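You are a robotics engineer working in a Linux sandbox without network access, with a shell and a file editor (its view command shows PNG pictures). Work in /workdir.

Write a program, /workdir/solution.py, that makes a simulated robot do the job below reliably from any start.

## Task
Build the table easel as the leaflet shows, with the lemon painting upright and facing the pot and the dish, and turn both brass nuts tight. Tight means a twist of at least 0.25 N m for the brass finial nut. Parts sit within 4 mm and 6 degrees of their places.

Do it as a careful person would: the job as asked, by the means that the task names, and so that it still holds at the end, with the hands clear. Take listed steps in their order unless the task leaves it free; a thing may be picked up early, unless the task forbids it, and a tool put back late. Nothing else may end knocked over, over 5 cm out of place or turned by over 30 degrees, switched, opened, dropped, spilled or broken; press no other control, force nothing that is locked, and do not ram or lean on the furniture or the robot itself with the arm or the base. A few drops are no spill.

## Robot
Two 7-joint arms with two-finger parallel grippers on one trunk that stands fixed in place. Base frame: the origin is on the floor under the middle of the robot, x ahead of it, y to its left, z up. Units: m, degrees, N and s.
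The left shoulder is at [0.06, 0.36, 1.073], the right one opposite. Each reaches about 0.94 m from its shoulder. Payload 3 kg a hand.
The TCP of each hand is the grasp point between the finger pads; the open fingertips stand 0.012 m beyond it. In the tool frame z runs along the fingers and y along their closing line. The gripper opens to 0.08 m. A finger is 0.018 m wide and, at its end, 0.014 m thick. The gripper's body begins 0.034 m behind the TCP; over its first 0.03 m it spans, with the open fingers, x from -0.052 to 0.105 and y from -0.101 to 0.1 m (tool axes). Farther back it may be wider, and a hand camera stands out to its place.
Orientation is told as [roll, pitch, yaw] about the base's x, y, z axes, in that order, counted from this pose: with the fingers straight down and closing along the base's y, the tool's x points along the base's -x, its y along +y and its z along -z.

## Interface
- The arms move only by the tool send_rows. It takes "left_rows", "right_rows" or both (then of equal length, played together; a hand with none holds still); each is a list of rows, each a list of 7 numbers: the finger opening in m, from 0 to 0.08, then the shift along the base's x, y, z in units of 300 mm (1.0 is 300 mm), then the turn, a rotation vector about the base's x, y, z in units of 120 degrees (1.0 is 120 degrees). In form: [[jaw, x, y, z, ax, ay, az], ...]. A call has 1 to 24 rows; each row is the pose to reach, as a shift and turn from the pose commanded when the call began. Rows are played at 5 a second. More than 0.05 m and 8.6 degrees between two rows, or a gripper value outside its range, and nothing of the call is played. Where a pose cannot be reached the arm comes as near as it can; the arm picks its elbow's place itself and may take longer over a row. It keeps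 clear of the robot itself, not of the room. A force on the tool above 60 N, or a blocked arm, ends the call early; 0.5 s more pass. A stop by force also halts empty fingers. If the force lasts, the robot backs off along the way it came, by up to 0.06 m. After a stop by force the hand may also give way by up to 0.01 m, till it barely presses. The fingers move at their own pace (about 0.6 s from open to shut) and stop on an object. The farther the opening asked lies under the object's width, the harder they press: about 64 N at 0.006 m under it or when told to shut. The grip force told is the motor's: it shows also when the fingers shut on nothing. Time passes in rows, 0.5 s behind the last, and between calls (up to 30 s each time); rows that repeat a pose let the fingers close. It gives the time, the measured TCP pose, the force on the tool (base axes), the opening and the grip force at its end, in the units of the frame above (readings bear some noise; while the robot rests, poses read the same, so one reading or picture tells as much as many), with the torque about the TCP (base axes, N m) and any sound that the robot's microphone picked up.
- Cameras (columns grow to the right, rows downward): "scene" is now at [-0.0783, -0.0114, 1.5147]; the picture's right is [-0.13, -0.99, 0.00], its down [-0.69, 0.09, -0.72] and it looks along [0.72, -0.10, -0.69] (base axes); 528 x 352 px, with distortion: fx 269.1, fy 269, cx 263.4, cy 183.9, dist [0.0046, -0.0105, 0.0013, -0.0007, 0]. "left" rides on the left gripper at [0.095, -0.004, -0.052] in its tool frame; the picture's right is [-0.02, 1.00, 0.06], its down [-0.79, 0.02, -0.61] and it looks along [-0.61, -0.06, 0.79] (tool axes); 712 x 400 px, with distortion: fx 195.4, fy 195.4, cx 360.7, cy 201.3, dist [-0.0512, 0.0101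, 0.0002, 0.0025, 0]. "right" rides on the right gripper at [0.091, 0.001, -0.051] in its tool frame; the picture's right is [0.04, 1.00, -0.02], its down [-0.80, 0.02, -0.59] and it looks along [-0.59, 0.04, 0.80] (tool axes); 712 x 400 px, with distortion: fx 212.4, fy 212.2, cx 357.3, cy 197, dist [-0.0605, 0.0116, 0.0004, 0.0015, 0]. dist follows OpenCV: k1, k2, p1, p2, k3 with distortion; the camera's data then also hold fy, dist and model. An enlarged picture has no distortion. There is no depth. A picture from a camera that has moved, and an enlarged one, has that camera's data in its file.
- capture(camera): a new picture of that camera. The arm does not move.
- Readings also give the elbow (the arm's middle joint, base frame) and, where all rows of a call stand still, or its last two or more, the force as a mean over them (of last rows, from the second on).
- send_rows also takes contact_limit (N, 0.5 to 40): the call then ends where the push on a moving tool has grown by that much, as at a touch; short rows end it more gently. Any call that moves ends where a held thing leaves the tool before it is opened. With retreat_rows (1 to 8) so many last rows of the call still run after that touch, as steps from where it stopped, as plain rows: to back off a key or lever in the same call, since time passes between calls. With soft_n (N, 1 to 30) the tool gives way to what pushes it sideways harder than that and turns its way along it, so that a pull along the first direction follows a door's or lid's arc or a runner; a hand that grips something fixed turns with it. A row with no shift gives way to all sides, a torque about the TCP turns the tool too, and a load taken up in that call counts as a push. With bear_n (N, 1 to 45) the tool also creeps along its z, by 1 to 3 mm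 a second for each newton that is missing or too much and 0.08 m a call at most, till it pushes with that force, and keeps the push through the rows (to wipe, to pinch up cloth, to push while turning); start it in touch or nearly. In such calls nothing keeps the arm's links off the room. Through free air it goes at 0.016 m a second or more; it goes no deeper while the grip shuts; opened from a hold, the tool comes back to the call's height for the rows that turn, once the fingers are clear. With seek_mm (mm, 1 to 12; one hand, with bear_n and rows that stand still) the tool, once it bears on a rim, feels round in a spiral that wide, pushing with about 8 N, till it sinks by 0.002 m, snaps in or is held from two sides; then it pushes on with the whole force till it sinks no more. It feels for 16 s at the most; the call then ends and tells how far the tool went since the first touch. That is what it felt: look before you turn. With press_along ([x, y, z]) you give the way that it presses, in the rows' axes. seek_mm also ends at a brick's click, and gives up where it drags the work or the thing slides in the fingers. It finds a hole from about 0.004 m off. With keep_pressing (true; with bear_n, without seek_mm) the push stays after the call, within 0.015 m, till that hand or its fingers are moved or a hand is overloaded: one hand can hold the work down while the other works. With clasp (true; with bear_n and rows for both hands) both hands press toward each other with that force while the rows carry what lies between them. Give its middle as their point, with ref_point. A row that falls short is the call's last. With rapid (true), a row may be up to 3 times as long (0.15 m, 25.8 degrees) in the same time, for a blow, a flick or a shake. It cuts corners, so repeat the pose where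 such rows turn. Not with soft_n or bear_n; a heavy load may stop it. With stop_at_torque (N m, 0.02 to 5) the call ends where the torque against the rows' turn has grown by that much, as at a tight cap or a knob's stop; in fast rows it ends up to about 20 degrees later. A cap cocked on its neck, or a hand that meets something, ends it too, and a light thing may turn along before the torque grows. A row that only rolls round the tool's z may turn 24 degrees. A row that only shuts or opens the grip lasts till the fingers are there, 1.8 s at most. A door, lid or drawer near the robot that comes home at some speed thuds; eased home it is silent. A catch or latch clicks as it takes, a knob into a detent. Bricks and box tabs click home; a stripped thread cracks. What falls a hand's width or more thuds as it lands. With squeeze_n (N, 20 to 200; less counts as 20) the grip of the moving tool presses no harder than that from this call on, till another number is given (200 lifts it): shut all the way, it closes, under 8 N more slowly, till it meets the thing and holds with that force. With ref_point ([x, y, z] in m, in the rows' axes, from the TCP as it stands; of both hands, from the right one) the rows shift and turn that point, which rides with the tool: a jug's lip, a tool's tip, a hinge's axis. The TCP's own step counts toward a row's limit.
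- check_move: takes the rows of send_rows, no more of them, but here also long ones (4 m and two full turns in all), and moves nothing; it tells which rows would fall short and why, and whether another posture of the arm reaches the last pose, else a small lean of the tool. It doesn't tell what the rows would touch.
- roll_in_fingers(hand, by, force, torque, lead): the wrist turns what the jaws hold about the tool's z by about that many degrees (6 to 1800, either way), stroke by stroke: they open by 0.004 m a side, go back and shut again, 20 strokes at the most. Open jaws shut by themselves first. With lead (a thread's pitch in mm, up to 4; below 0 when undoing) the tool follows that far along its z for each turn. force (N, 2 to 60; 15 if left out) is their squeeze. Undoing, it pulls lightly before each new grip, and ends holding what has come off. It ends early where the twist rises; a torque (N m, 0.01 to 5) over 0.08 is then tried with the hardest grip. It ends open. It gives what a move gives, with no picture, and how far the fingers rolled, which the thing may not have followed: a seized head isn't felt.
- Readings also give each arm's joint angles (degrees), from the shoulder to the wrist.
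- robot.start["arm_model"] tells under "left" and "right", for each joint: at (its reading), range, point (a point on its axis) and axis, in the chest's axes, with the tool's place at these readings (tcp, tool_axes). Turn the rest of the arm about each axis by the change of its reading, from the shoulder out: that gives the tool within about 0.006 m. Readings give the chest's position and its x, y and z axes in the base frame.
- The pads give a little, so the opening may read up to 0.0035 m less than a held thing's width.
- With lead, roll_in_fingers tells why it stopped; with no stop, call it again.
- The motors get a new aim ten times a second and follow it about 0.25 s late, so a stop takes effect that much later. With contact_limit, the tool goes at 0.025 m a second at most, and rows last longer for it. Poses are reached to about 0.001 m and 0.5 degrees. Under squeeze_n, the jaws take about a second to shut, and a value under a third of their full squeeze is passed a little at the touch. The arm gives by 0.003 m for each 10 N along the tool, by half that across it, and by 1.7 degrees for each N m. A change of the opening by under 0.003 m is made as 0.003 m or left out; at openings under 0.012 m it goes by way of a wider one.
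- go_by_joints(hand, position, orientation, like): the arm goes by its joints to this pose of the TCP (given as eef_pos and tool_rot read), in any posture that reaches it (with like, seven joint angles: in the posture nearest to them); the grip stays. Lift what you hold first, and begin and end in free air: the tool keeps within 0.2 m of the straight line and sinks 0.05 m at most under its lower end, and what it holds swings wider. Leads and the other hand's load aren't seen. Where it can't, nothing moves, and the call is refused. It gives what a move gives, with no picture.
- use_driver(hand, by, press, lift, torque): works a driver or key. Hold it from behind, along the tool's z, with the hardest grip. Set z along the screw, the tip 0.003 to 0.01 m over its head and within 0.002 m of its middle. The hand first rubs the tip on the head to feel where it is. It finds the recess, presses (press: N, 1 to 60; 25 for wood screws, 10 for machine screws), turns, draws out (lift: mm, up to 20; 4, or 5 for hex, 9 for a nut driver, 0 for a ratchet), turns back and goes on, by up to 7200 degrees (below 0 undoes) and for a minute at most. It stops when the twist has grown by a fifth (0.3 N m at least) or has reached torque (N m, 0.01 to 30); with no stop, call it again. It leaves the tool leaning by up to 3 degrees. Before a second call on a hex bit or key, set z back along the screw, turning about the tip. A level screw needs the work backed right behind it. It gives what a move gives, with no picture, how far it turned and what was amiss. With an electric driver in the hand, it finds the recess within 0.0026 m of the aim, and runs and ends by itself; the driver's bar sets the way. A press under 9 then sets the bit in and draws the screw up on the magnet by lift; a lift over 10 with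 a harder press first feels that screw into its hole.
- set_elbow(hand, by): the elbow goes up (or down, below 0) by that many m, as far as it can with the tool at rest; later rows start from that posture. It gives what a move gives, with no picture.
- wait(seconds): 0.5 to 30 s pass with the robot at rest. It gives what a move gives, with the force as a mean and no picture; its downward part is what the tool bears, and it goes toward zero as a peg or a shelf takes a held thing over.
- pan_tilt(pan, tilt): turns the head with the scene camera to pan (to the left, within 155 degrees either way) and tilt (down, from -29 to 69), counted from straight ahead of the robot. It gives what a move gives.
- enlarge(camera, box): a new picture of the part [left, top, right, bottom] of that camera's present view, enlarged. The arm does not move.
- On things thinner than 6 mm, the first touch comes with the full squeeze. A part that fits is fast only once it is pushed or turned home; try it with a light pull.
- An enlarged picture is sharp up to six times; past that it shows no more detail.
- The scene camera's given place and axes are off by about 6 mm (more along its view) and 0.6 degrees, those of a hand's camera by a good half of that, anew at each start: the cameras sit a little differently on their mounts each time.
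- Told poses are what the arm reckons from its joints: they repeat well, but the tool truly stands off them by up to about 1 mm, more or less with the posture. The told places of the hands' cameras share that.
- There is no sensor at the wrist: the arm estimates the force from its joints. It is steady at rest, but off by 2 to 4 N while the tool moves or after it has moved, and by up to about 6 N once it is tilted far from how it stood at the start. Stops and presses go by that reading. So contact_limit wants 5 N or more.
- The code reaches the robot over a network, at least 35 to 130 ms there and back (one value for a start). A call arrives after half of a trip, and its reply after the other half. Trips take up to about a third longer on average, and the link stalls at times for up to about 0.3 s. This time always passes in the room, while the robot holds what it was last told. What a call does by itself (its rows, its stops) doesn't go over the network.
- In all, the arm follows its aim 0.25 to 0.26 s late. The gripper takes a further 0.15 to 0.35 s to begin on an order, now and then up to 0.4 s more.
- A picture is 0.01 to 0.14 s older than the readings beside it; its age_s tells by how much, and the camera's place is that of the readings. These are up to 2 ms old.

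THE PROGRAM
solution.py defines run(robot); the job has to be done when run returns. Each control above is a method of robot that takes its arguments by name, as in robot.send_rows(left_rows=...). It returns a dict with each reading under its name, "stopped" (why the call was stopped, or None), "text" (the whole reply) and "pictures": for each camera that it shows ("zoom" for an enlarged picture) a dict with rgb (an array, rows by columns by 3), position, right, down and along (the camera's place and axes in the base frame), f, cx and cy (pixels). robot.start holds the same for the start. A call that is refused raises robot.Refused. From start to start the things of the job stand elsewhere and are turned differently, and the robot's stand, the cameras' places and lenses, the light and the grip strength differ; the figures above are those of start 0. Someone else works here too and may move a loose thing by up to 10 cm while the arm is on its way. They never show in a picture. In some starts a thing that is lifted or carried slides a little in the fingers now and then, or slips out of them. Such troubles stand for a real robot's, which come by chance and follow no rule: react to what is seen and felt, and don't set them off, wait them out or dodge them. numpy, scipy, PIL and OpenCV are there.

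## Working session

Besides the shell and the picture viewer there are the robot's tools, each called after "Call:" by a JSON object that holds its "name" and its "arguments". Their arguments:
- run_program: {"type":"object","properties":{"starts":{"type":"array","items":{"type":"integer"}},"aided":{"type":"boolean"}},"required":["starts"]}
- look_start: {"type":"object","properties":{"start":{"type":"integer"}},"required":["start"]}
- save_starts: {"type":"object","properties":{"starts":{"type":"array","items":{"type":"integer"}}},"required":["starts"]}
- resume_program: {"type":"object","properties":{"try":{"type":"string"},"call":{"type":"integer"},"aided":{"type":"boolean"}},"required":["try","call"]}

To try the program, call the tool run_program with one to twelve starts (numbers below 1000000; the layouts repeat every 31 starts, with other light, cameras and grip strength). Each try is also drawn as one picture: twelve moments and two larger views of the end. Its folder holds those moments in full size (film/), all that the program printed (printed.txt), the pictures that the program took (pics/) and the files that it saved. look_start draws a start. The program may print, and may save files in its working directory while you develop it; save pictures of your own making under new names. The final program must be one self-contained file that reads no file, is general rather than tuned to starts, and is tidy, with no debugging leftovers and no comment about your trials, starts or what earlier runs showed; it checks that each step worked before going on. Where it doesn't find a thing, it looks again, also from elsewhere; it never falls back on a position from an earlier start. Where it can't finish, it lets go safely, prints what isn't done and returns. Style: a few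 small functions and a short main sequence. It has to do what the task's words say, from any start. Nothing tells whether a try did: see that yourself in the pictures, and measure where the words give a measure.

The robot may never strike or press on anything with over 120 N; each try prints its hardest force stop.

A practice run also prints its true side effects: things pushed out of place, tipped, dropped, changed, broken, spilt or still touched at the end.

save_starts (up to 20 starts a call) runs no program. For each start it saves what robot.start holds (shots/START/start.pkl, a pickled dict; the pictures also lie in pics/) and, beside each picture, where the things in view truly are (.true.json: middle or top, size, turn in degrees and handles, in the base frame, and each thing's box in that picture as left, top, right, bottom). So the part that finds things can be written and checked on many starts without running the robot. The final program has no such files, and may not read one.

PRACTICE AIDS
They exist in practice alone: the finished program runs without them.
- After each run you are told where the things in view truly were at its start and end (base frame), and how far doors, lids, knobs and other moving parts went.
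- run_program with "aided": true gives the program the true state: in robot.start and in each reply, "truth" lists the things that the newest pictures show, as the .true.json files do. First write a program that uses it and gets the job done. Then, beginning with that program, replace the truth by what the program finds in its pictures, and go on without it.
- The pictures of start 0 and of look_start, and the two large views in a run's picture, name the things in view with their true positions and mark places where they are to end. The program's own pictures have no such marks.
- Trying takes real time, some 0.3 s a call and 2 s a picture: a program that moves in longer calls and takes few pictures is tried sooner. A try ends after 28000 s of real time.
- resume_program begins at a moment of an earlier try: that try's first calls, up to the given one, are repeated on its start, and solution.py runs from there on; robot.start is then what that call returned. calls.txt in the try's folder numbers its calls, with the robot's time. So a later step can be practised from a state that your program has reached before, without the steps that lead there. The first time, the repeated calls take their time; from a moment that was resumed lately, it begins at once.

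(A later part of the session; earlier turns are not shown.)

```bash
cd /workdir; cat src/c_parts.py src/g_plan.py src/e_find.py src/b_shape.py
```

```text
SPAN = 75          # from the middle of the base to each upright
ROW = 25           # the uprights' row on the base
POST = 195         # an upright without its stud
PEG_LEVEL = 73     # the cross hole above an upright's foot
SLOT = 60.9        # the middle of a brace's slot on the base
WEB = 17           # the wood between the base's two recesses, as the fingers meet it
RECESS = {'pot': (-34, -59), 'dish': (30, -59)}
PAD_EDGES = np.array([[(-7, 48, 6.4), (0, 48, 6.4)], [(0, 48, 6.4), (7, 48, 6.4)], [(8.8, 40, 5.9), (8.8, 47, 5.9)],
                      [(-8.8, 49.4, 5), (-8.8, 49.4, -9)], [(-8.8, 54.3, 5), (-8.8, 54.3, -9)],
                      [(-8.8, 40, -9.4), (-8.8, 49, -9.4)]])
BRACE_OUTLINE = np.array([[-27.5, 0], [27.5, 0], [27.5, 10], [-13.5, 40], [-27.5, 40]])


def pair(outline, spacing=SPAN):
    return [outline + [side * spacing, 0] for side in (-1, 1)]


def bar(length, width, height, holes):
    return Shape().solid(rect(length, width), 0, height).holes(holes, height)


SHAPES = {
    'base': Shape().solid(rect(210, 190), -26, 0).holes(
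        pair(rect(16.6, 16.6, 0, ROW)) + pair(rect(12.6, 38.7, 0, SLOT))
        + [disc(43.2, *RECESS['pot']), disc(53.2, *RECESS['dish'])], 0),
    'upright': Shape().solid(rect(15.85, 15.85), 0, POST, bevel=0.8).solid(disc(6), POST, 217, rims=(False, False))
    .holes([disc(8.1, PEG_LEVEL)], 8, 'y').holes([disc(8.1, PEG_LEVEL)], -8, 'y', -1),
    'brace': Shape().solid(BRACE_OUTLINE, -6, 6, 'x', 0.8).solid(rect(12, 38), -10, 0, rims=(True, False)),
    'peg': Shape().solid(rect(19.6, 22, 0, -11), -4, 4, bevel=0.6).solid(disc(7.6), 0, 25.4, 'y', rims=(False, False))
    .solid(disc(5.4), 25.4, 26.5, 'y', rims=(False, True)),
    'ledge': bar(200, 44, 16, pair(rect(17.4, 17.4)) + [rect(125.3, 8.8)]),
    'clamp': bar(190, 30, 15, pair(rect(17.4, 17.4))),
    'rail': bar(184, 24, 13, pair(disc(7.2))),
    'painting': bar(123, 8, 88, []),
    'nut': Shape().solid(disc(23.6), 0, 13).holes([disc(6.3)], 13),
    'pot': Shape().solid(disc(42), 0, 40).holes([disc(36)], 40),
    'dish': Shape().solid(disc(52), 0, 18).holes([disc(46)], 18),
    'rack': bar(100, 116, 30, []),
    'stand': bar(80, 50, 20, []),
    'leaflet': Shape().solid([[-15, 0], [190, 0], [140, 290]], -245, 245, 'x').known_by((-210 * X, 210 * X)),
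    'table': Shape().solid(rect(650, 1200, 325, 600), -25, 0).solid(rect(800, 300, -390, 1115), 0, 1000)
    .known_by((0 * X, 400 * X), (0 * Y, 400 * Y)),
    'pads': Shape().known_by(*PAD_EDGES, *PAD_EDGES * [1, -1, 1]),
    'finger': Shape().solid(rect(18, 14.5, 0, 7.25), -7, 12)
    .solid([[9, -34], [26, -34], [26, -18], [14.5, 0], [3, -7]], -9, 9, 'x'),
    'gripper': Shape().solid([[-34, -21], [-34, 21], [-90, 33], [-157, 33], [-157, -33], [-90, -33]], -105, 105, 'y')
    .solid(rect(35, 34, -37.5), -81, -43).solid([[-46, 98], [-68, 113], [-85, 88], [-61, 73]], -22, 22, 'y')
    .solid([[-68, 83], [-80, 88], [-106, 30], [-94, 26]], -12, 12, 'y').solid(disc(106, sides=8), -262, -108),
    'forearm': Shape().solid(disc(106, sides=8), -60, 75, 'y').solid(disc(80, sides=8), 75, 130, 'y')
    .solid([[-58, 0], [130, 0], [70, 300], [-58, 300]], -40, 40, 'x'),
}
ROUND, SQUARE = range(0, 360, 30), range(0, 360, 90)
# The turns that leave a thing as it was.
ALIKE = {**dict.fromkeys(SHAPES, (0,)), **dict.fromkeys(('nut', 'pot', 'dish'), ROUND),
         **dict.fromkeys(('upright', 'ledge', 'clamp', 'rail', 'rack', 'stand'), (0, 180))}


# ---------------------------------------------------------------- planning

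BAR_GRIPS = (0, 180), [(x, 0, z) for x in (0, 15, -15, 30, -30, 45, -45) for z in (14.3, 17.3)]
BESIDE = [(9, 0), (-9, 0), (0, 9), (0, -9)]
# For each kind: the tool's headings on it and the places of the TCP, best first.
GRIPS = {
    'base': ((90, 270), [(-4.5, -59, 9)]),
    'upright': (SQUARE, [(0, 0, 186), (0, 0, 165), *((x, y, 180) for x, y in BESIDE)]),
    'brace': (SQUARE, [(0, 13, 17.3), (0, 8, 18), (0, 18, 17), (0, 6, 24), (0, -12, 33), (0, 0, 14)]),
    'peg': (SQUARE, [(0, y, z) for y in (-15, 2) for z in (10, 11.8, 12.4, 13)]),
    'ledge': BAR_GRIPS, 'clamp': BAR_GRIPS, 'rail': BAR_GRIPS,
    'painting': ((0, 180), [(x, 0, z) for z in (73, 79, 85) for x in (0, 15, -15)]),
    'nut': (ROUND, [(0, 0, 14.3), (0, 0, 17.3), (6, 0, 17)]),
    'pot': (ROUND, [(0, 0, 34)]),
    'dish': (ROUND, [(0, 0, 20), (0, 0, 23)]),
}
TOPPLED_PLACES = {'upright': [(x, y, z) for z in (140, 100, 60, 20) for x, y in BESIDE],
                  'brace': [(x, 0, z) for x in (11, -11, 9, -9) for z in (11, 5)]}
BACK = shift(0, 0, -0.045)    # where the hand pauses before and after a grip, in its own frame
LIFT = shift(0, 0, 0.04)
UNWEIGHT = shift(0, 0, 0.0035)
HAIR, WIDE = 0.6 * MM, 18 * MM    # the gaps kept beside the fingers, and on the way across the table
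Hold = namedtuple('Hold', 'cost hand grip pose')


def grips_of(part, suits=lambda grip: True):
    """Poses of the tool in the part's frame, and how little each is liked."""
    (headings, places), leans = GRIPS[part.kind], range(-65, 66, 5)
    if part.toppled:
        places, leans = places + TOPPLED_PLACES.get(part.kind, []), range(-130, 131, 10)
    options = [(shift(*np.multiply(place, part.scale)) @ turn(Z * heading) @ turn(Y * lean) @ DOWN, 0.1 * rank)
               for rank, place in enumerate(places) for heading in headings for lean in leans]
    options = [(grip, dislike) for grip, dislike in options
               if suits(grip) and abs(at(inv(grip), part.shape.middle * part.scale)[1]) < 5 * MM
               and not Body('gripper', part.pose @ grip, MM).nears(part, HAIR)]
    return tuple(map(np.array, zip(*options)))


def width_of(part, grip):
    return (WEB if part.kind == 'base' else np.ptp(part.shape.corners @ grip[:3, 1])) * part.scale


class Site:
    """The poses that a part may have at one place, its way out of there, and what stands around."""

    def __init__(self, pose, obstacles, turns=(0,), way=LIFT):
        self.poses = np.array([pose @ turn(Z * angle) for angle in turns])
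        self.obstacles = sorted(obstacles, key=lambda body: np.linalg.norm(body.middle() - at(pose)))
        self.way, self.known = way, {}

    def allows(self, hand, tool, width, room):
        key = hand, round(width, 3), room, (tool.round(4) + 0).tobytes()
            poses = np.array([tool, tool @ BACK, self.way @ tool])
            self.known[key] = np.isfinite(hand.strain(poses)).all() and all(
                clear(arm[:2], self.obstacles, HAIR) and clear(arm[2:3], self.obstacles, room + HAIR)
                and clear(arm[3:], self.obstacles, 0.008 + 3 * room) and clear(arm, hand.other.at_home, ARM_GAP + 2 * room)
                for arm in (hand.bodies(pose, width + 2 * room) for pose in poses))


def best_hold(hands, part, grips, first, second, limit=np.inf):
    """The easiest hand and grip that suit both sites, with the part's pose at the second; or None."""
    grips, dislike = grips
    costs = np.array([[dislike + tight + hand.strain(first.poses[0] @ grips) + hand.strain(second.poses[:, None] @ grips)
                       for hand in hands] for tight in (0, 1.5)])
    order = np.argsort(costs, axis=None)[:(costs < limit).sum()]
    for tight, index, variant, number in zip(*np.unravel_index(order, costs.shape)):
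        hand, grip, pose = hands[index], grips[number], second.poses[variant]
        sizes = width_of(part, grip), 2 * MM if tight else 6 * MM
        if first.allows(hand, first.poses[0] @ grip, *sizes) and second.allows(hand, pose @ grip, *sizes):
            return Hold(costs[tight, index, variant, number], hand, grip, pose)
    return None


def coordinates(hand, pose):
    """Place, heading and lean of the tool, with the heading counted the way that the wrist can turn."""
    lean = unit(np.cross(Z, -pose[:3, 2])) * tilt_of(pose @ DOWN)
    outward = at(pose) - hand.shoulder
    middle = np.degrees(np.arctan2(outward[1], outward[0])) - 45 * hand.side
    return np.r_[at(pose), middle + wrap(yaw_of(turn(-lean) @ pose @ DOWN) - middle), lean]


def stretch(start, end, mm):
    """Poses of the tool that lead from one set of coordinates to another."""
    change = end - start
    count = np.ceil(max(np.linalg.norm(change[:3]) / (mm * MM), (abs(change[3]) + np.linalg.norm(change[4:])) / 8))
    return [tool_pose(stop[:3], stop[3], stop[4:]) for stop in np.linspace(start, end, int(count) + 1)[1:]]


def route(hand, goal, obstacles):
    """Legs that take the hand and its load up, in, across, out and down to the goal, clear of everything; or None."""
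    def loaded(pose):
        load = [hand.part.copy(pose @ inv(hand.grip))] if hand.part else []
        return hand.bodies(pose, max(hand.width, hand.jaw)) + load

    def free(poses, least, growth=0.0):
        gaps = [min(least + growth * np.linalg.norm(ends[:, :2] - at(pose)[:2], axis=1).min(), WIDE) for pose in poses]
        return all(clear(bodies, obstacles, gap) and clear(bodies, other_arm, gap + ARM_GAP)
                   for bodies, gap in zip(map(loaded, poses), gaps))

    ends, other_arm = np.array([coordinates(hand, hand.aim), coordinates(hand, goal)]), hand.other.bodies()
    shapes = itertools.product(np.arange(0, 0.5, 0.04), (0, 0.1, 0.3, 0.6), (0.08, 0, 0.4), (0, 1))
    for rise, pull, plumb, inmost in sorted(shapes, key=np.array([3, 1, 0, 2]).dot):
        vias, overs = ends.copy(), ends.copy()
        vias[:, :2] += pull * (([0.36, 0] if inmost else [0.56, 0.28 * hand.side]) - ends[:, :2])
        vias[:, 2] = np.maximum(ends[:, 2], ends[:, 2].min() + rise)
        vias[:, 4:] *= 1 - pull
        overs[:, 2] = np.minimum(ends[:, 2] + plumb, vias[:, 2])
        stops = [ends[0], overs[0], *vias, overs[1], ends[1]]
        up, inward, across, outward, down = map(stretch, stops, stops[1:], (25, 30, 40, 30, 25))
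        if (np.isfinite(hand.strain(np.array([*across, *outward, *down, goal]))).all()
                and free([tool_pose(vias[0, :3], vias[0, 3], vias[0, 4:]), *across], WIDE)
                and free(inward + outward[:-1], 0.005, 0.12) and free(up + outward[-1:] + down, 0)):
            return up, inward, across, outward, [*down, goal]
    return None
# ---------------------------------------------------------------- finding parts

CELL = 2 * MM
SEEN = 0.5        # the share of a part's outline that has to show where the part is said to be
SURE = 0.7        # the share that ends a search
GLIMPSED = 0.3    # from close by, where faint edges are blurred: the share that has to show
CRISP = 0.78      # and the share that ends a search


def edge_maps(views, grid, height):
    """How clearly the views agree on an edge in each cell of a level plane, for 12 directions."""
    points = np.dstack([grid, np.full(grid.shape[:2], height)]).astype(np.float32)
    total, count = 0, 1
    for view in views:
        flat = np.sqrt(view.colours(view.project(points)) + 10)
        flat -= 0.5 * flat.mean(2, keepdims=True)
        doubled = ((cv2.Sobel(flat, -1, 1, 0) - 1j * cv2.Sobel(flat, -1, 0, 1)) ** 2).sum(2)
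        seen = view.shows(points, 5)
        total, count = total + seen * doubled / (np.abs(doubled) + 4), count + seen
    return [(total / count * np.exp(-2j * np.radians(15 * k))).real.clip(0).astype(np.float32) for k in range(12)]


def candidates(body, views, area, count, slack=1):
    """Copies of the body in the likeliest poses that it takes by sliding and turning within the area."""
    points, tangent, normal1, normal2, _, smooth = np.split(body.shape.edges, [3, 6, 9, 12, 13], 1)
    sharp = (smooth[:, 0] == 0) | (normal1 @ body.pose[2, :3] * (normal2 @ body.pose[2, :3]) <= 0)
    points, tangent = at(body.pose, points * body.scale), tangent @ body.pose[:3, :3].T
    chosen = np.random.default_rng(0).permutation(np.flatnonzero(sharp & (np.abs(tangent[:, 2]) < 0.05)))[:90]
    heights = points[chosen, 2].round(3)
    directions = np.degrees(np.arctan2(tangent[chosen, 1], tangent[chosen, 0]))
    arms = points[chosen] - body.point()
    reach = int(np.linalg.norm(arms[:, :2], axis=1).max() / CELL) + 1
    rows, columns = (np.ptp(area, axis=0) / CELL).astype(int)
    grid = area.min(0) + (np.moveaxis(np.indices((rows + 2 * reach, columns + 2 * reach)), 0, 2) - reach) * CELL
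    maps = {height: [cv2.GaussianBlur(m, (0, 0), 0.6 * slack) for m in edge_maps(views, grid, height)]
            for height in set(heights)}
    found, period = [], 360 // len(ALIKE[body.kind]) if tilt_of(body.pose) < 10 else 360
    for first in range(0, period, 90):
        best, best_yaw = np.zeros((2, rows, columns), np.float32)
        for yaw in np.arange(first, min(first + 90, period), min(15, np.degrees((1 + slack) / reach))):
            cells = np.rint(at(turn(Z * yaw), arms)[:, :2] / CELL).astype(int) + reach
            score = sum(maps[height][round((direction + yaw) / 15) % 12][i:i + rows, j:j + columns]
                        for height, direction, (i, j) in zip(heights, directions, cells))
            best_yaw[score > best], best = yaw, np.maximum(best, score)
        peaks = np.argwhere((best == cv2.dilate(best, np.ones((7, 7)))) & (best > 0))
        found += [(-best[i, j], *grid[i + reach, j + reach] - body.point()[:2], best_yaw[i, j]) for i, j in peaks]
    return [body.copy(moved(body.pose, np.array([x, y, 0, 0, 0, yaw]))) for _, x, y, yaw in sorted(found)[:count]]


def standing(body, mm, degrees=3):
    """Doubt the pose of a thing that stands on something level; an upright may lean a little."""
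    lean = 0.5 * (body.kind == 'upright')
    return body.doubt(np.multiply(mm, [1, 1, 0.3]), [lean, lean, degrees], axes=np.eye(4))


def best_of(guesses, views, others, mm=1.5, degrees=3):
    """The guess that agrees best with the pictures once it is fitted to them, and how well it does."""
    for guess in guesses:
        search(standing(guess, mm, degrees), views, others)
    return max([(None, 0), *((guess, agreement(guess, views, others)) for guess in guesses)], key=lambda x: x[1])


def face_colours(body, side, xs, zs, views, others):
    """The colours on a grid of the body's front (side -1) or back (1), in each view that shows that face."""
    points = at(body.pose, [np.array([x, side * body.shape.corners[:, 1].max(), z]) * body.scale for x in xs for z in zs])
    return [view.colours(view.project(points[None]))[0] for view in views
            if side * unit(view.eye - points[0]) @ body.pose[:3, 1] > 0.25 and view.shows(points).all()
            and not any(other.hides(view.eye, points, 0).any() for other in (*others, *view.blinds))]


def orient_upright(upright, views, others):
    """Turn an upright's model so that its cross hole lies where the pictures show a break in the grain."""
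    def roughness(angle):
        turned, levels = upright.copy(upright.pose @ turn(Z * angle)), PEG_LEVEL + np.arange(-8, 9)
        lines = [np.log(colours.sum(1) + 30) for side in (-1, 1) for colours in face_colours(turned, side, [0], levels, views, others)]
        return np.mean([abs(line[4:] - line[:-4]).max() for line in lines] or [0.12])

    upright.pose = upright.pose @ turn(Z * max((0, 90), key=roughness))


def orient_painting(painting, views, others):
    """Turn the painting's model so that its front is the face with the lemons, not the plain one."""
    votes = sum(side if np.log((colours[:, 2] + 10) / (colours[:, 0] + 10)).std() > 0.22 else -side for side in (-1, 1)
                for colours in face_colours(painting, side, range(-48, 49, 3), range(26, 80, 3), views, others))
    painting.pose = painting.pose @ turn(Z * (180 if votes > 0 else 0))


# ---------------------------------------------------------------- part models

def rect(width, depth, x=0.0, y=0.0):
    return np.array([[1, -1], [1, 1], [-1, 1], [-1, -1]]) * [width / 2, depth / 2] + [x, y]


def disc(diameter, x=0.0, y=0.0, sides=None):
    angle = np.linspace(0, 2 * np.pi, sides or (40 if diameter > 12 else 20), endpoint=False)
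    return np.c_[np.cos(angle), np.sin(angle)] * diameter / 2 + [x, y]


class Shape:
    """Convex solids, and points on their edges with the normals of the faces that meet there."""
    ACROSS = {'z': np.array([X, Y, Z]), 'x': np.array([Y, Z, X]), 'y': np.array([Z, X, Y])}

    def __init__(self):
        self.edges = np.zeros((0, 14))
        self.solids = []
        self.corners = np.zeros((0, 3))

    @cached_property
    def middle(self):
        return (self.corners.min(0) + self.corners.max(0)) / 2

    @cached_property
    def radius(self):
        return np.linalg.norm(self.corners - self.middle, axis=1).max()

    @cached_property
    def wire(self):
        return np.vstack([self.corners, self.edges[::2, :3]])

    def edge(self, a, b, normal1, normal2, bevel=0.0, smooth=False):
        length = np.linalg.norm(b - a)
        count = 1 if length < 4.5 else int(np.clip(length / 2, 3, 40))
        points = a + np.outer((np.arange(count) + 1) / (count + 1), b - a)
        rest = np.r_[unit(b - a), normal1, normal2, bevel, smooth]
        self.edges = np.vstack([self.edges, np.c_[points, np.tile(rest, (count, 1))]])

    def solid(self, outline, low, high, axis='z', bevel=0.0, rims=(True, True)):
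        """Add a convex, anticlockwise outline drawn out along an axis."""
        frame = self.ACROSS[axis]
        foot, top = (np.c_[outline, np.full(len(outline), h)] @ frame for h in (low, high))
        sides = unit(np.cross(foot - np.roll(foot, 1, axis=0), frame[2]))
        normals, offsets = np.vstack([sides, -frame[2], frame[2]]), np.r_[(sides * foot).sum(1), -low, high]
        self.edges = self.edges[(self.edges[:, :3] @ normals.T - offsets).max(1) > 0.01]
        for i, side in enumerate(sides):
            self.edge(foot[i - 1], top[i - 1], sides[i - 1], side, bevel, len(outline) > 8)
            for wanted, ring, normal in zip(rims, (foot, top), (-frame[2], frame[2])):
                if wanted:
                    self.edge(ring[i - 1], ring[i], side, normal, bevel)
        self.solids.append((normals, offsets))
        self.corners = np.vstack([self.corners, foot, top])
        return self

    def holes(self, outlines, level, axis='z', facing=1):
        """Add the mouths of holes in a face."""
        frame = self.ACROSS[axis]
        for outline in outlines:
            ring = np.c_[outline, np.full(len(outline), level)] @ frame
            for i in range(len(ring)):
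                self.edge(ring[i - 1], ring[i], facing * frame[2], facing * frame[2])
        return self

    def known_by(self, *lines):
        """Keep only these lines, which show from above, as edges."""
        self.edges = self.edges[:0]
        for a, b in lines:
            self.edge(a, b, Z, Z)
        return self
```

```bash
cd /workdir; cat src/a_geom.py src/f_hand.py; cat dev/hook.py
```

```text
"""Build the table easel of the leaflet with a two-armed robot.

Every part is found by fitting a model of its edges to the cameras' pictures, measured
again in the fingers just before it is set in, and looked at once more after it is let go.
Lengths are in m and angles in degrees; only the part models are drawn in mm.
"""
import itertools
from collections import namedtuple
from contextlib import suppress
from functools import cached_property, partial

import cv2
import numpy as np
from scipy.spatial.transform import Rotation

MM = 0.001
X, Y, Z = np.eye(3)


# ---------------------------------------------------------------- poses (4 x 4 matrices)

def unit(v):
    return v / np.maximum(np.linalg.norm(v, axis=-1, keepdims=True), 1e-12)


def wrap(angle):
    return (angle + 180) % 360 - 180


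def shift(x=0.0, y=0.0, z=0.0):
    pose = np.eye(4)
    pose[:3, 3] = x, y, z
    return pose


def turn(vector):
    pose = np.eye(4)
    pose[:3, :3] = cv2.Rodrigues(np.radians(np.asarray(vector, float)))[0]
    return pose


def turn_of(pose):
    return Rotation.from_matrix(pose[:3, :3]).as_rotvec(degrees=True)


def inv(pose):
    return np.linalg.inv(pose)


def at(pose, points=(0.0, 0.0, 0.0)):
    return np.asarray(points) @ pose[:3, :3].T + pose[:3, 3]


def yaw_of(pose):
    return np.degrees(np.arctan2(pose[1, 0], pose[0, 0]))


def tilt_of(pose):
    return np.degrees(np.arccos(np.clip(pose[2, 2], -1, 1)))


def upright_at(point, yaw):
    return shift(*point) @ turn(Z * yaw)


def moved(pose, step, pivot=None):
    """The pose shifted by step[:3] and turned by step[3:] about the pivot, in base axes."""
    pivot = at(pose) if pivot is None else pivot
    return shift(*(pivot + step[:3])) @ turn(step[3:]) @ shift(*-pivot) @ pose


def step_to(start, goal):
    return np.r_[at(goal) - at(start), turn_of(goal @ inv(start))]


def apart(a, b, mm, degrees):
    """How many times this distance or this angle two poses differ by."""
    step = step_to(a, b)
    return max(np.linalg.norm(step[:3]) / (mm * MM), np.linalg.norm(step[3:]) / degrees)


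def between(start, goal, mm, degrees):
    """The straight way to the goal, in steps of at most this size."""
    count = int(apart(start, goal, mm, degrees)) + 1
    return [moved(start, step_to(start, goal) * (i + 1) / count) for i in range(count)]


# ---------------------------------------------------------------- the robot

DOWN = np.diag([-1.0, 1.0, -1.0, 1.0])
UPPER_ARM, FOREARM = 0.3266, 0.3928
STRETCH = 0.706    # from the shoulder to the wrist, at most
TWIST = 158        # of the last joint, either way from the middle of its range
OVERBEND = 13      # of the wrist, past straight
FLANGE = 0.207     # from the TCP back to the wrist's height
TIP = 0.012        # of the fingers, beyond the TCP
EMPTY = 0.002      # the opening of fingers that hold nothing, at most
ARM_GAP = 0.02     # kept between the two arms


class Trouble(Exception):
    """A step did not work."""


def tool_pose(point, heading=0.0, lean=(0.0, 0.0, 0.0)):
    """Fingers down and turned to the heading, then leant by a level rotation vector."""
    return shift(*point) @ turn(lean) @ turn(Z * heading) @ DOWN


class Camera:
    """A camera on the head or on a hand, and how it truly sits on its mount."""

    def __init__(self, robot, name, carrier=lambda: np.eye(4)):
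        self.robot, self.name, self.carrier, self.mount = robot, name, carrier, np.eye(4)
        self.spread = np.diag(np.repeat([4 * MM, 0.5], 3))
        self.lens = robot.capture(camera=name)['pictures'][name]
        self.offset = inv(carrier()) @ View(self.lens, self).told

    def zoom(self, points, margin, blinds):
        """An enlarged picture round these points."""
        local = at(inv(self.carrier() @ self.offset @ self.mount), np.atleast_2d(points))
        depth = np.maximum(local[:, 2:], 0.03)
        flat = np.clip(np.vstack([(local[:, :2] + sign * margin) / depth for sign in (-1, 1)]), -1.6, 1.6)
        square = (flat ** 2).sum(1, keepdims=True)
        k1, k2 = self.lens['dist'][:2]
        pixels = flat * (1 + k1 * square + k2 * square ** 2) * self.lens['f'] + [self.lens['cx'], self.lens['cy']]
        size = np.array(self.lens['rgb'].shape[1::-1]) - 1
        low, high = np.clip(pixels.min(0), 0, size), np.clip(pixels.max(0), 0, size)
        half = size / 2 * np.clip(((high - low) / size).max(), 1 / 6, 1)
        middle = np.clip((low + high) / 2, half, size - half)
        reply = self.robot.enlarge(camera=self.name, box=np.r_[middle - half, middle + half].tolist())
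        return View(reply['pictures']['zoom'], self, blinds)


class Hand:
    """One arm with its gripper and camera, and the part that it holds."""

    def __init__(self, robot, name):
        self.robot, self.name = robot, name
        self.side = 1 if name == 'left' else -1
        self.shoulder = np.array([0.06, 0.36 * self.side, 1.073])
        self.home = tool_pose([0.54, 0.33 * self.side, 1.18])
        self.retreat = tool_pose([0.42, 0.36 * self.side - 0.03, 1.26])
        self.jaw, self.part, self.span, self.other = 0.08, None, 0, None
        self.shunned = []
        self.note(robot.start)
        self.camera = Camera(robot, name, lambda: self.pose)

    @property
    def grip(self):
        return inv(self.part.offset)

    @cached_property
    def at_home(self):
        return self.bodies(self.home, 0.08)

    def seat_camera(self):
        """Learn how the camera sits from where it sees the open pads; that leaves only a turn about them in doubt."""
        pads, camera = Body('pads', self.pose @ DOWN, MM), self.camera
        view = camera.zoom([pads.point(0, y) for y in (-50, 50)], 0.025, ())
        for mm in (3, 5, 1):
            register(view, pads.doubt(mm, 0.1))
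        if agreement(pads, [view]) > SURE:
            camera.mount = inv(view.told) @ view.pose
            camera.spread = np.diag(np.repeat([0.1 * MM, 0.5], 3))
            camera.spread[:3, 3:] = np.radians(0.5) * np.cross(np.eye(3), at(inv(view.pose), pads.point()))

    def wrist(self, poses, rise=-0.25):
        """For poses of the tool: the wrist's place, and the last joint's turn from the middle of its range.

        The wrist lies off the tool's axis toward a point this high over the shoulder; that sets the arm's posture.
        """
        across, along = poses[..., :3, 0], poses[..., :3, 2]
        flange = poses[..., :3, 3] - FLANGE * along
        back = unit(np.cross(np.cross(along, self.shoulder + rise * Z - flange), along))
        twist = np.degrees(np.arctan2((np.cross(across, back) * along).sum(-1), (across * back).sum(-1)))
        return flange + 0.088 * back, wrap(self.side * twist + 45)

    def elbow(self, wrist):
        reach = wrist - self.shoulder
        length = np.linalg.norm(reach, axis=-1, keepdims=True)
        along = (UPPER_ARM ** 2 - FOREARM ** 2 + length ** 2) / (2 * length)
        rise = np.sqrt(np.maximum(UPPER_ARM ** 2 - along ** 2, 0))
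        return self.shoulder + along * unit(reach) + rise * unit(Z - unit(reach) * unit(reach)[..., 2:])

    def strain(self, poses):
        """How awkward poses are for the arm; infinite where it can't reach them or its elbow nears the wall."""
        wrist, twist = self.wrist(poses)
        elbow = self.elbow(wrist)
        to_flange = unit(poses[..., :3, 3] - FLANGE * poses[..., :3, 2] - wrist)
        bend = np.degrees(np.arcsin((unit(wrist - elbow) * to_flange).sum(-1).clip(-1, 1)))
        spare = np.min([(STRETCH - np.linalg.norm(wrist - self.shoulder, axis=-1)) / 0.04,
                        (TWIST - abs(twist)) / 40, (bend + OVERBEND) / 25], axis=0)
        lean = np.degrees(np.arccos(np.clip(-poses[..., 2, 2], -1, 1)))
        tucked_in = elbow[..., 1] + 0.0008 * lean < 0.368 + 0.25 * np.maximum(elbow[..., 0] - 0.12, 0)
        crossing = np.maximum(-self.side * wrist[..., 1] - 0.03, 0)
        strain = (lean / 30) ** 2 + 2 * (1 - spare).clip(0) ** 2 + abs(twist - 30) / 400 + (crossing / 0.1) ** 2
        strain += sum(3 * np.exp(-((poses - pose) ** 2 * [3, 3, 3, 80]).sum((-1, -2))) for pose in self.shunned)
        return np.where((spare > 0) & (lean < 67) & tucked_in, strain, np.inf)

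    def bodies(self, pose=None, width=None):
        """Fingers, gripper and forearm, as they stand or as they would."""
        pose, width = self.pose if pose is None else pose, self.width if width is None else width
        wrist, _ = self.wrist(pose, 0.3)
        along = unit(self.elbow(wrist) - wrist)
        inward = self.side * unit(np.cross(wrist - at(pose), pose[:3, 2]))
        forearm = shift(*wrist)
        forearm[:3, 0] = unit(np.cross(inward, along))
        forearm[:3, 1:3] = np.c_[np.cross(along, forearm[:3, 0]), along]
        fingers = [Body('finger', pose @ turn(Z * angle) @ shift(0, width / 2), MM) for angle in (0, 180)]
        return [*fingers, Body('gripper', pose, MM), Body('forearm', forearm, MM)]

    def trouble(self, pose, why):
        """The trouble that the hand has had with a pose; later plans keep away from that pose if they can."""
        self.shunned.append(pose)
        return Trouble(f'{self.name} hand: {why}')

    def note(self, reply, aim=None):
        """Take in a reply; tell what kept the arm from its aim, if anything did."""
        position, (roll, pitch, yaw), self.joints, self.elbow_now, self.width, self.force, self.torque = (
            reply[f'{self.name}_{key}'] for key in ('eef_pos', 'tool_rot', 'joint angles', 'elbow', 'width', 'ft_force', 'torque'))
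        self.pose = shift(*position) @ turn(Z * yaw) @ turn(Y * pitch) @ turn(X * roll) @ DOWN
        aim = self.pose if aim is None else aim
        excuse = reply.get('text', '') if apart(self.pose, aim, 3, 2) > 1 else ''
        amiss = reply.get('stopped') or ('out of reach' if 'as far as the arm can' in excuse else None)
        self.aim = self.pose if amiss or 'leant on' in excuse else aim
        if 'leant on' in excuse:
            raise self.trouble(aim, 'the arm met something')
        if self.part and self.width < max(self.span - 5 * MM, EMPTY):
            self.span = self.width
            raise Trouble(f'the {self.part.kind} slipped in the fingers')
        return amiss

    def play(self, poses, **options):
        for first in range(0, len(poses), 24):
            batch = poses[first:first + 24]
            rows = [[self.jaw, *step_to(self.aim, pose) / np.repeat([0.3, 120], 3)] for pose in batch]
            try:
                reply = self.robot.send_rows(**{self.name + '_rows': np.array(rows).tolist()}, **options)
            except self.robot.Refused as refusal:
                return str(refusal)
            amiss = self.note(reply, None if 'bear_n' in options else batch[-1])
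            if amiss:
                return amiss
        return None

    def follow(self, poses, **options):
        amiss = self.play(poses, **options)
        if amiss:
            raise self.trouble(poses[-1], amiss)

    def swing(self, pose):
        """Go a short way by the joints, into the posture with the elbow up and the arm not wound."""
        wrist, twist = self.wrist(pose)
        x, y, _ = wrist - self.shoulder
        like = np.array(self.joints, float)
        like[::2] = -self.side * np.degrees(np.arctan2(y, x)), 0, 0, twist - 45
        angles = Rotation.from_matrix((pose @ DOWN)[:3, :3]).as_euler('xyz', degrees=True)
        try:
            amiss = self.note(self.robot.go_by_joints(
                hand=self.name, position=at(pose).tolist(), orientation=angles.tolist(), like=like.tolist()), pose)
        except self.robot.Refused:
            amiss = self.play(between(self.aim, pose, 30, 6))
        if amiss:
            raise self.trouble(pose, amiss)

    def settle(self):
        """Raise the elbow if it has strayed from where the plans expect it, unless the wrist is nearly straight."""
        if np.linalg.norm(self.elbow(self.wrist(self.pose, 0.3)[0]) - self.elbow_now) > 0.09 and self.joints[5] > 15:
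            self.note(self.robot.set_elbow(hand=self.name, by=0.05), self.aim)

    def move(self, goal, mm=15, **options):
        self.follow(between(self.aim, goal, mm, 6), **options)

    def feel(self, goal, newtons=7, mm=2):
        """Go gently toward the pose; tell if something was touched. A light touch counts when it is felt twice."""
        for _ in range(4 if newtons < 15 else 1):
            before = self.pose
            if not self.play(between(self.aim, goal, mm, 2), contact_limit=newtons):
                return False
            if apart(before, self.pose, 2, 5) < 1:
                break
        return True

    def ease_up(self):
        """Stop pressing down."""
        for _ in range(5):
            if self.force[2] > 7:
                self.play([shift(0, 0, 0.45 * MM * self.force[2]) @ self.aim] * 3)
                self.aim = self.pose

    def open(self, jaw):
        if self.part:
            self.part.ride_on(None)
        self.jaw, self.part = float(np.clip(jaw, 0, 0.08)), None
        self.play([self.aim] * 3)

    def shut_on(self, part, width):
        self.open(0)
        if not max(width - 4 * MM, EMPTY) < self.width < width + 2 * MM:
            raise self.trouble(self.pose, f'the fingers missed the {part.kind}')
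        self.part, self.span = part, self.width
        part.ride_on(self)
# ---- dev harness
import pickle,time,sys,base64,traceback,zlib
np.set_printoptions(precision=1,suppress=True,linewidth=200)
LOG=open('log.txt','w',buffering=1)
ARM=open('arm.pkl','wb')
class S: tag=0; elb=0; n=0; t=0; last={}; truth={}; k=0; pic=0; bench=None; t0=time.time()
def log(*a): print(f'{S.n:4d} {S.t:5.0f}',*a,file=LOG)
NAME={'base':'easel base','upright':'easel upright','brace':'easel brace','peg':'ledge peg','ledge':'easel ledge','painting':'lemon painting','clamp':'dark clamp bar','rail':'easel head rail','pot':'blue water pot','dish':'white paint dish','nut':'brass finial nut'}
K6=np.array([1e3,1e3,1e3,1,1,1])
def extra(o): return [l for l in o['text'].split('\n') if l.strip() and not l.startswith(('left_','right_','time','chest','head','stops so','left joints','right joints','taken','hardest press'))and 'as much as was asked' not in l and 'times; it has' not in l]
class Proxy:
    def __init__(s,r): s.r=r; s.start=r.start; s.Refused=r.Refused
    def __getattr__(s,n):
        f=getattr(s.r,n)
        def g(**k):
            try: o=f(**k)
            except s.Refused as e: log('!! REFUSED',n,str(e)[:200]); raise
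            S.n+=1; S.t=o.get('time',S.t); S.last={**s.r.start,**S.last,**o}
            N={}; S.elb=max(S.elb,S.last['left_elbow'][1])
            if n in('send_rows','go_by_joints'): pickle.dump((S.n,{k:v for k,v in o.items() if k.startswith(('left','right','text'))}),ARM); ARM.flush()
            for t in o.get('truth') or []: N.setdefault(t['name'],[]).append(t)
            if n in('enlarge','capture'): S.truth.update(N)
            if n not in('enlarge','capture','pan_tilt') and extra(o): log('   >',n,' | '.join(extra(o))[:400].replace('; the commanded pose is now the measured one',''))
            return o
        return g
def draw(view,bodies,others=()):
    im=np.clip(view.rgb[:,:,::-1],0,255).astype(np.uint8).copy()
    for j,b in enumerate(bodies):
        for p in b.outline(view,[*bodies,*others])[1]: cv2.circle(im,tuple(np.rint(p*8).astype(int)),6,[(0,255,0),(255,0,255),(255,255,0),(0,0,255)][j%4],-1,cv2.LINE_AA,3)
    return im if view.camera.name=='scene' else im[::-1,::-1]
def vs_truth(b):
    T=S.truth.get(NAME.get(b.kind))
    if not T: return ''
    t=min(T,key=lambda t:np.linalg.norm(b.middle()-t['centre'])); return f"T{(b.middle()-t['centre'])*1e3}t{t.get('tilt')}"
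def state(B):
    T=B.things
    return dict(things=[(b.kind,b.pose,b.scale,T.index(b.carrier) if b.carrier in T else None) for b in T],fitted={k:T.index(b) for k,b in B.fitted.items()},missing=list(B.missing),level=B.level,scale=B.scale,mounts=[c.mount for c in (B.head,B.hands[0].camera,B.hands[1].camera)],n=S.n)
def restore(B,s):
    B.things=[Body(k,p,sc) for k,p,sc,_ in s['things']]
    for b,t in zip(B.things,s['things']):
        if t[3] is not None: b.ride_on(B.things[t[3]])
    B.fitted={k:B.things[i] for k,i in s['fitted'].items()}; B.missing=s['missing']; B.level=s['level']; B.scale=s['scale']
    for c,m in zip((B.head,B.hands[0].camera,B.hands[1].camera),s['mounts']): c.mount=m
def wrapf(name,owner=None):
    def deco(w):
        f=getattr(owner,name) if owner else globals()[name]
        g=lambda *a,**k:w(f,*a,**k); g.__name__=name
        setattr(owner,name,g) if owner else globals().__setitem__(name,g)
    return deco
@wrapf('zoom',Camera)
def _(f,*a):
    v=f(*a); v.n=S.n; S.pic+=1; return v
@wrapf('measure')
def _(f,B,bodies,views,*a,**k):
    before=[b.pose for b in bodies]
    tag=f'm{S.n:04d}'+'b'*(S.tag==S.n); S.tag=S.n
    pickle.dump(dict(riders=[b.carrier is B.things[0] for b in B.things if b not in bodies],truth=S.truth,hands=[h.pose for h in B.hands],things=[(b.kind,b.pose,b.scale) for b in B.things if b not in bodies],bodies=[(b.kind,b.pose,b.scale,b.pivot,b.spread) for b in bodies],views=[(v.n,v.camera.name,v.camera.mount,[(b.kind,b.pose) for b in v.blinds]) for v in views]),open(tag+'.pkl','wb'))
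    try: return f(B,bodies,views,*a,**k)
    finally:
        log('  meas',*[f'| {b.kind[:3]} {step_to(p,b.pose)*K6} a'+','.join(f'{agreement(b,[v],B.things)*100:.0f}' for v in views)+vs_truth(b) for b,p in zip(bodies,before)])
        ims=[cv2.resize(draw(v,bodies,B.things),(712,400)) for v in views]; ims+=[ims[0]*0]*(len(ims)%2)*(len(ims)>1)
        cv2.imwrite(tag+'.jpg',np.vstack([np.hstack(ims[i:i+2]) for i in range(0,len(ims),2)]),[1,85])
@wrapf('feel',Hand)
def _(f,h,goal,*a,**k):
    r=f(h,goal,*a,**k); log('  feel',h.name,r,'short',step_to(h.pose,goal)[:3]*1e3,'F',h.force); return r
@wrapf('shut_on',Hand)
def _(f,h,part,w):
    try: return f(h,part,w)
    finally: log(' grip',h.name,part.kind,f'{h.width*1e3:.1f}/{w*1e3:.1f}',part.local(at(h.pose)),coordinates(h,h.pose)[3:],S.last[h.name+'_grasp_force'])
@wrapf('advance')
def _(f,h,j,d,*a):
    e=step_to(np.eye(4),inv(j.pose())@h.part.pose)*K6; r=f(h,j,d,*a); log(' advance',j.kind,'from',e,'to',d,f'got {r:.1f}'); return r
@wrapf('line_up')
def _(f,h,j,o):
    E=[]; fo=h.follow
    def follow(*a,**k): fo(*a,**k); E.append((step_to(np.eye(4),inv(j.pose(BRINK,o))@h.part.pose)*K6)[[0,2 if j.kind=='peg' else 1,5]])
    h.follow=follow
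    try: f(h,j,o)
    finally: del h.follow; log('  line',*E)
@wrapf('tighten')
def _(f,h,n,y):
    r=f(h,n,y); h.camera.zoom(at(h.pose),.03,()); T=S.truth.get(NAME['nut']); t=T and min(T,key=lambda t:np.linalg.norm(at(h.pose)-t['centre']))
    log(' TIGHT',round(r,2),round(y-coordinates(h,h.pose)[3]),t and t['yaw']); return r
@wrapf('seat_camera',Hand)
def _(f,h): f(h); log(' seat',h.name,step_to(np.eye(4),h.camera.mount)*K6)
@wrapf('review')
def _(f,B):
    n=S.pic; old=list(B.things); f(B)
    if S.pic-n>6: log(' review took',S.pic-n,'new',[(b.kind,b.point()*1e3,round(tilt_of(b.pose))) for b in B.things if b not in old],'missing',B.missing)
for _n in ('put_aside','unhem','make_room','pull_rack','free_hands','park'):
    @wrapf(_n)
    def _(f,B,*a,**k): log(' '+f.__name__,*[getattr(x,'kind','') for x in a[:1]]); return f(B,*a,**k)
RESUME=None
@wrapf('attempt')
def _(f,B,step,*a):
    S.k+=1; S.bench=B
    if RESUME:
        _,k,s1,sk=min(pickle.loads(zlib.decompress(base64.b64decode(RESUME))),key=lambda r:abs(r[0]-B.hands[0].robot.start['time']))
        if S.k==1: restore(B,s1); pickle.dump(s1,open('state02.pkl','wb')); S.n+=sk['n']
        if S.k<k: return
        if S.k==k: restore(B,sk)
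    if S.k>STOP: raise SystemExit
    pickle.dump(state(B),open(f'state{S.k:02d}.pkl','wb'))
    log(f'== {S.k}',step.__name__,*[x for x in a if isinstance(x,(str,int))],f'real {time.time()-S.t0:.0f} cpu {time.process_time():.0f}')
    r=f(B,step,*a)
    if step.__name__=='survey': log(' scale',B.scale*1e3,'level',B.level,B.missing,*[f'{b.kind[:3]}{vs_truth(b)}' for b in B.things])
    return r
HALT=False
def _init(s,m):
    Exception.__init__(s,m); log('!! TROUBLE',m,[f.name for f in traceback.extract_stack() if f.name not in('_','<lambda>','_init','trouble')][-4:])
    if HALT and 'should be' not in m: raise SystemExit
@wrapf('sight')
def _(f,B,part,j,*a):
    r=f(B,part,j,*a)
    if part.carrier not in B.hands: log(' SITS',part.kind,step_to(np.eye(4),inv(j.pose(j.depth))@part.pose)*K6)
    return r
Trouble.__init__=_init
STOP=99
@wrapf('run')
def _(f,robot):
    try: f(Proxy(robot))
    except SystemExit: pass
    except Exception: log('!! CRASH',traceback.format_exc())
    log('END',f'elb {S.elb} real {time.time()-S.t0:.0f} cpu {time.process_time():.0f}')
```

```bash
cd /workdir/dev; grep -n "def toppled" -B2 -A4 ../src/d_fit.py; grep -n "^def clear" -A8 ../src/d_fit.py; grep -n "def nears" -A14 ../src/d_fit.py; cat lg.sh tr.sh; grep -n "== 13" -A28 ../runs/061_start284/log.txt | cut -c1-220
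```

```text
22-
23-    @property
24:    def toppled(self):
25-        return tilt_of(self.pose) > 45
26-
27-    def ride_on(self, carrier):
28-        self.carrier, self.pose = carrier, self.pose
112:def clear(bodies, obstacles, gap):
113-    return not any(body.nears(other, gap) for body in bodies for other in obstacles)
114-
115-
116-class View:
117-    """An undistorted picture, with the camera's pose and the arms that stand in it."""
118-
119-    def __init__(self, picture, camera, blinds=()):
120-        self.camera, self.blinds = camera, blinds
65:    def nears(self, other, gap):
66-        distance = np.linalg.norm(self.middle() - other.middle())
67-        return (distance < self.shape.radius * self.scale + other.shape.radius * other.scale + gap
68-                and (other.clearance(self) < gap or self.clearance(other) < gap))
69-
70-    def hides(self, eye, points, margin):
71-        """Which points lie behind this body, grown by the margin (mm)."""
72-        start = self.local(eye)
73-        rays = self.local(points) - start
74-        hidden = np.zeros(len(points), bool)
75-        for normals, offsets in self.shape.solids:
76-            rate = normals @ rays.T + 1e-9
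77-            reach = (offsets + margin - normals @ start)[:, None] / rate
78-            enter = np.where(rate < 0, reach, 0).max(0)
79-            leave = np.where(rate >= 0, reach, 1).min(0)
#!/bin/bash
# lg.sh run from to [width]
awk -v a=$2 -v b=$3 '$1>=a && $1<=b' /workdir/runs/$1/log.txt | sed -E 's/ +/ /g; s/-0\. /0 /g; s/0\. /0 /g; s/\[ /[/g; s/ \]/]/g; s/^ ?([0-9]+) [0-9]+/\1/' | cut -c1-${4:-150}
#!/bin/bash
# tr.sh NNN : troubles of a batch
for d in /workdir/runs/$1_*; do echo "## $(basename $d) $(tail -1 $d/log.txt | cut -c1-60)"; awk '/ == /{h=$4" "$5" "$6" "$7} /!!|review took/{s=$0; gsub(/; the commanded pose[^[]*/," ",s); gsub(/.run., |.attempt., |stopped in |TROUBLE |\x27/,"",s); gsub(/ +/," ",s); print (h!=p?"["h"]":"  ") substr(s,1,'${2:-170}'); p=h}' $d/log.txt; done
191: 851  1138 == 13 fit rail 0 real 1398 cpu 81
192- 867  1158   meas | rai [ 0.6 -0.5  0.   0.   0.  -0.1] a100
193- 869  1164   feel left False short [-0.5 -0.  -0. ] F [0.8, 1.1, 0.4]
194- 870  1166  grip left rail 21.8/22.9 [ 0.6 -0.1 14.2] [ 4.5  0.  -0.   0. ] 48.8
195- 871  1168    > send_rows stopped in row 10 (left hand): the held thing left the tool
196- 871  1168 !! TROUBLE the rail slipped in the fingers ['move', 'follow', 'play', 'note']
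197- 871  1168  free_hands
198- 907  1201  review took 10 new [('rail', array([786.3, 412.8, 738.5]), 0)] missing []
199- 912  1211 !! TROUBLE the rail is not where it should be ['fetch', 'lift', 'take', 'measure']
200- 912  1211   meas | rai [-0.9 -3.2  0.   0.   0.  -0.3] a37
201- 912  1211  free_hands
202- 923  1222 !! TROUBLE the rail is not where it should be ['fetch', 'lift', 'take', 'measure']
203- 923  1222   meas | rai [-0.2 -5.3  0.   0.   0.  -0.2] a35
204- 923  1222  free_hands
205- 934  1233 !! TROUBLE the rail is not where it should be ['fetch', 'lift', 'take', 'measure']
206- 934  1233   meas | rai [-2.2 -5.5  0.   0.   0.  -0.1] a37
207- 934  1233 == 14 free_hands real 1461 cpu 90
208- 940  1238  free_hands
209- 940  1238 END elb 0.3857 real 1465 cpu 90
```

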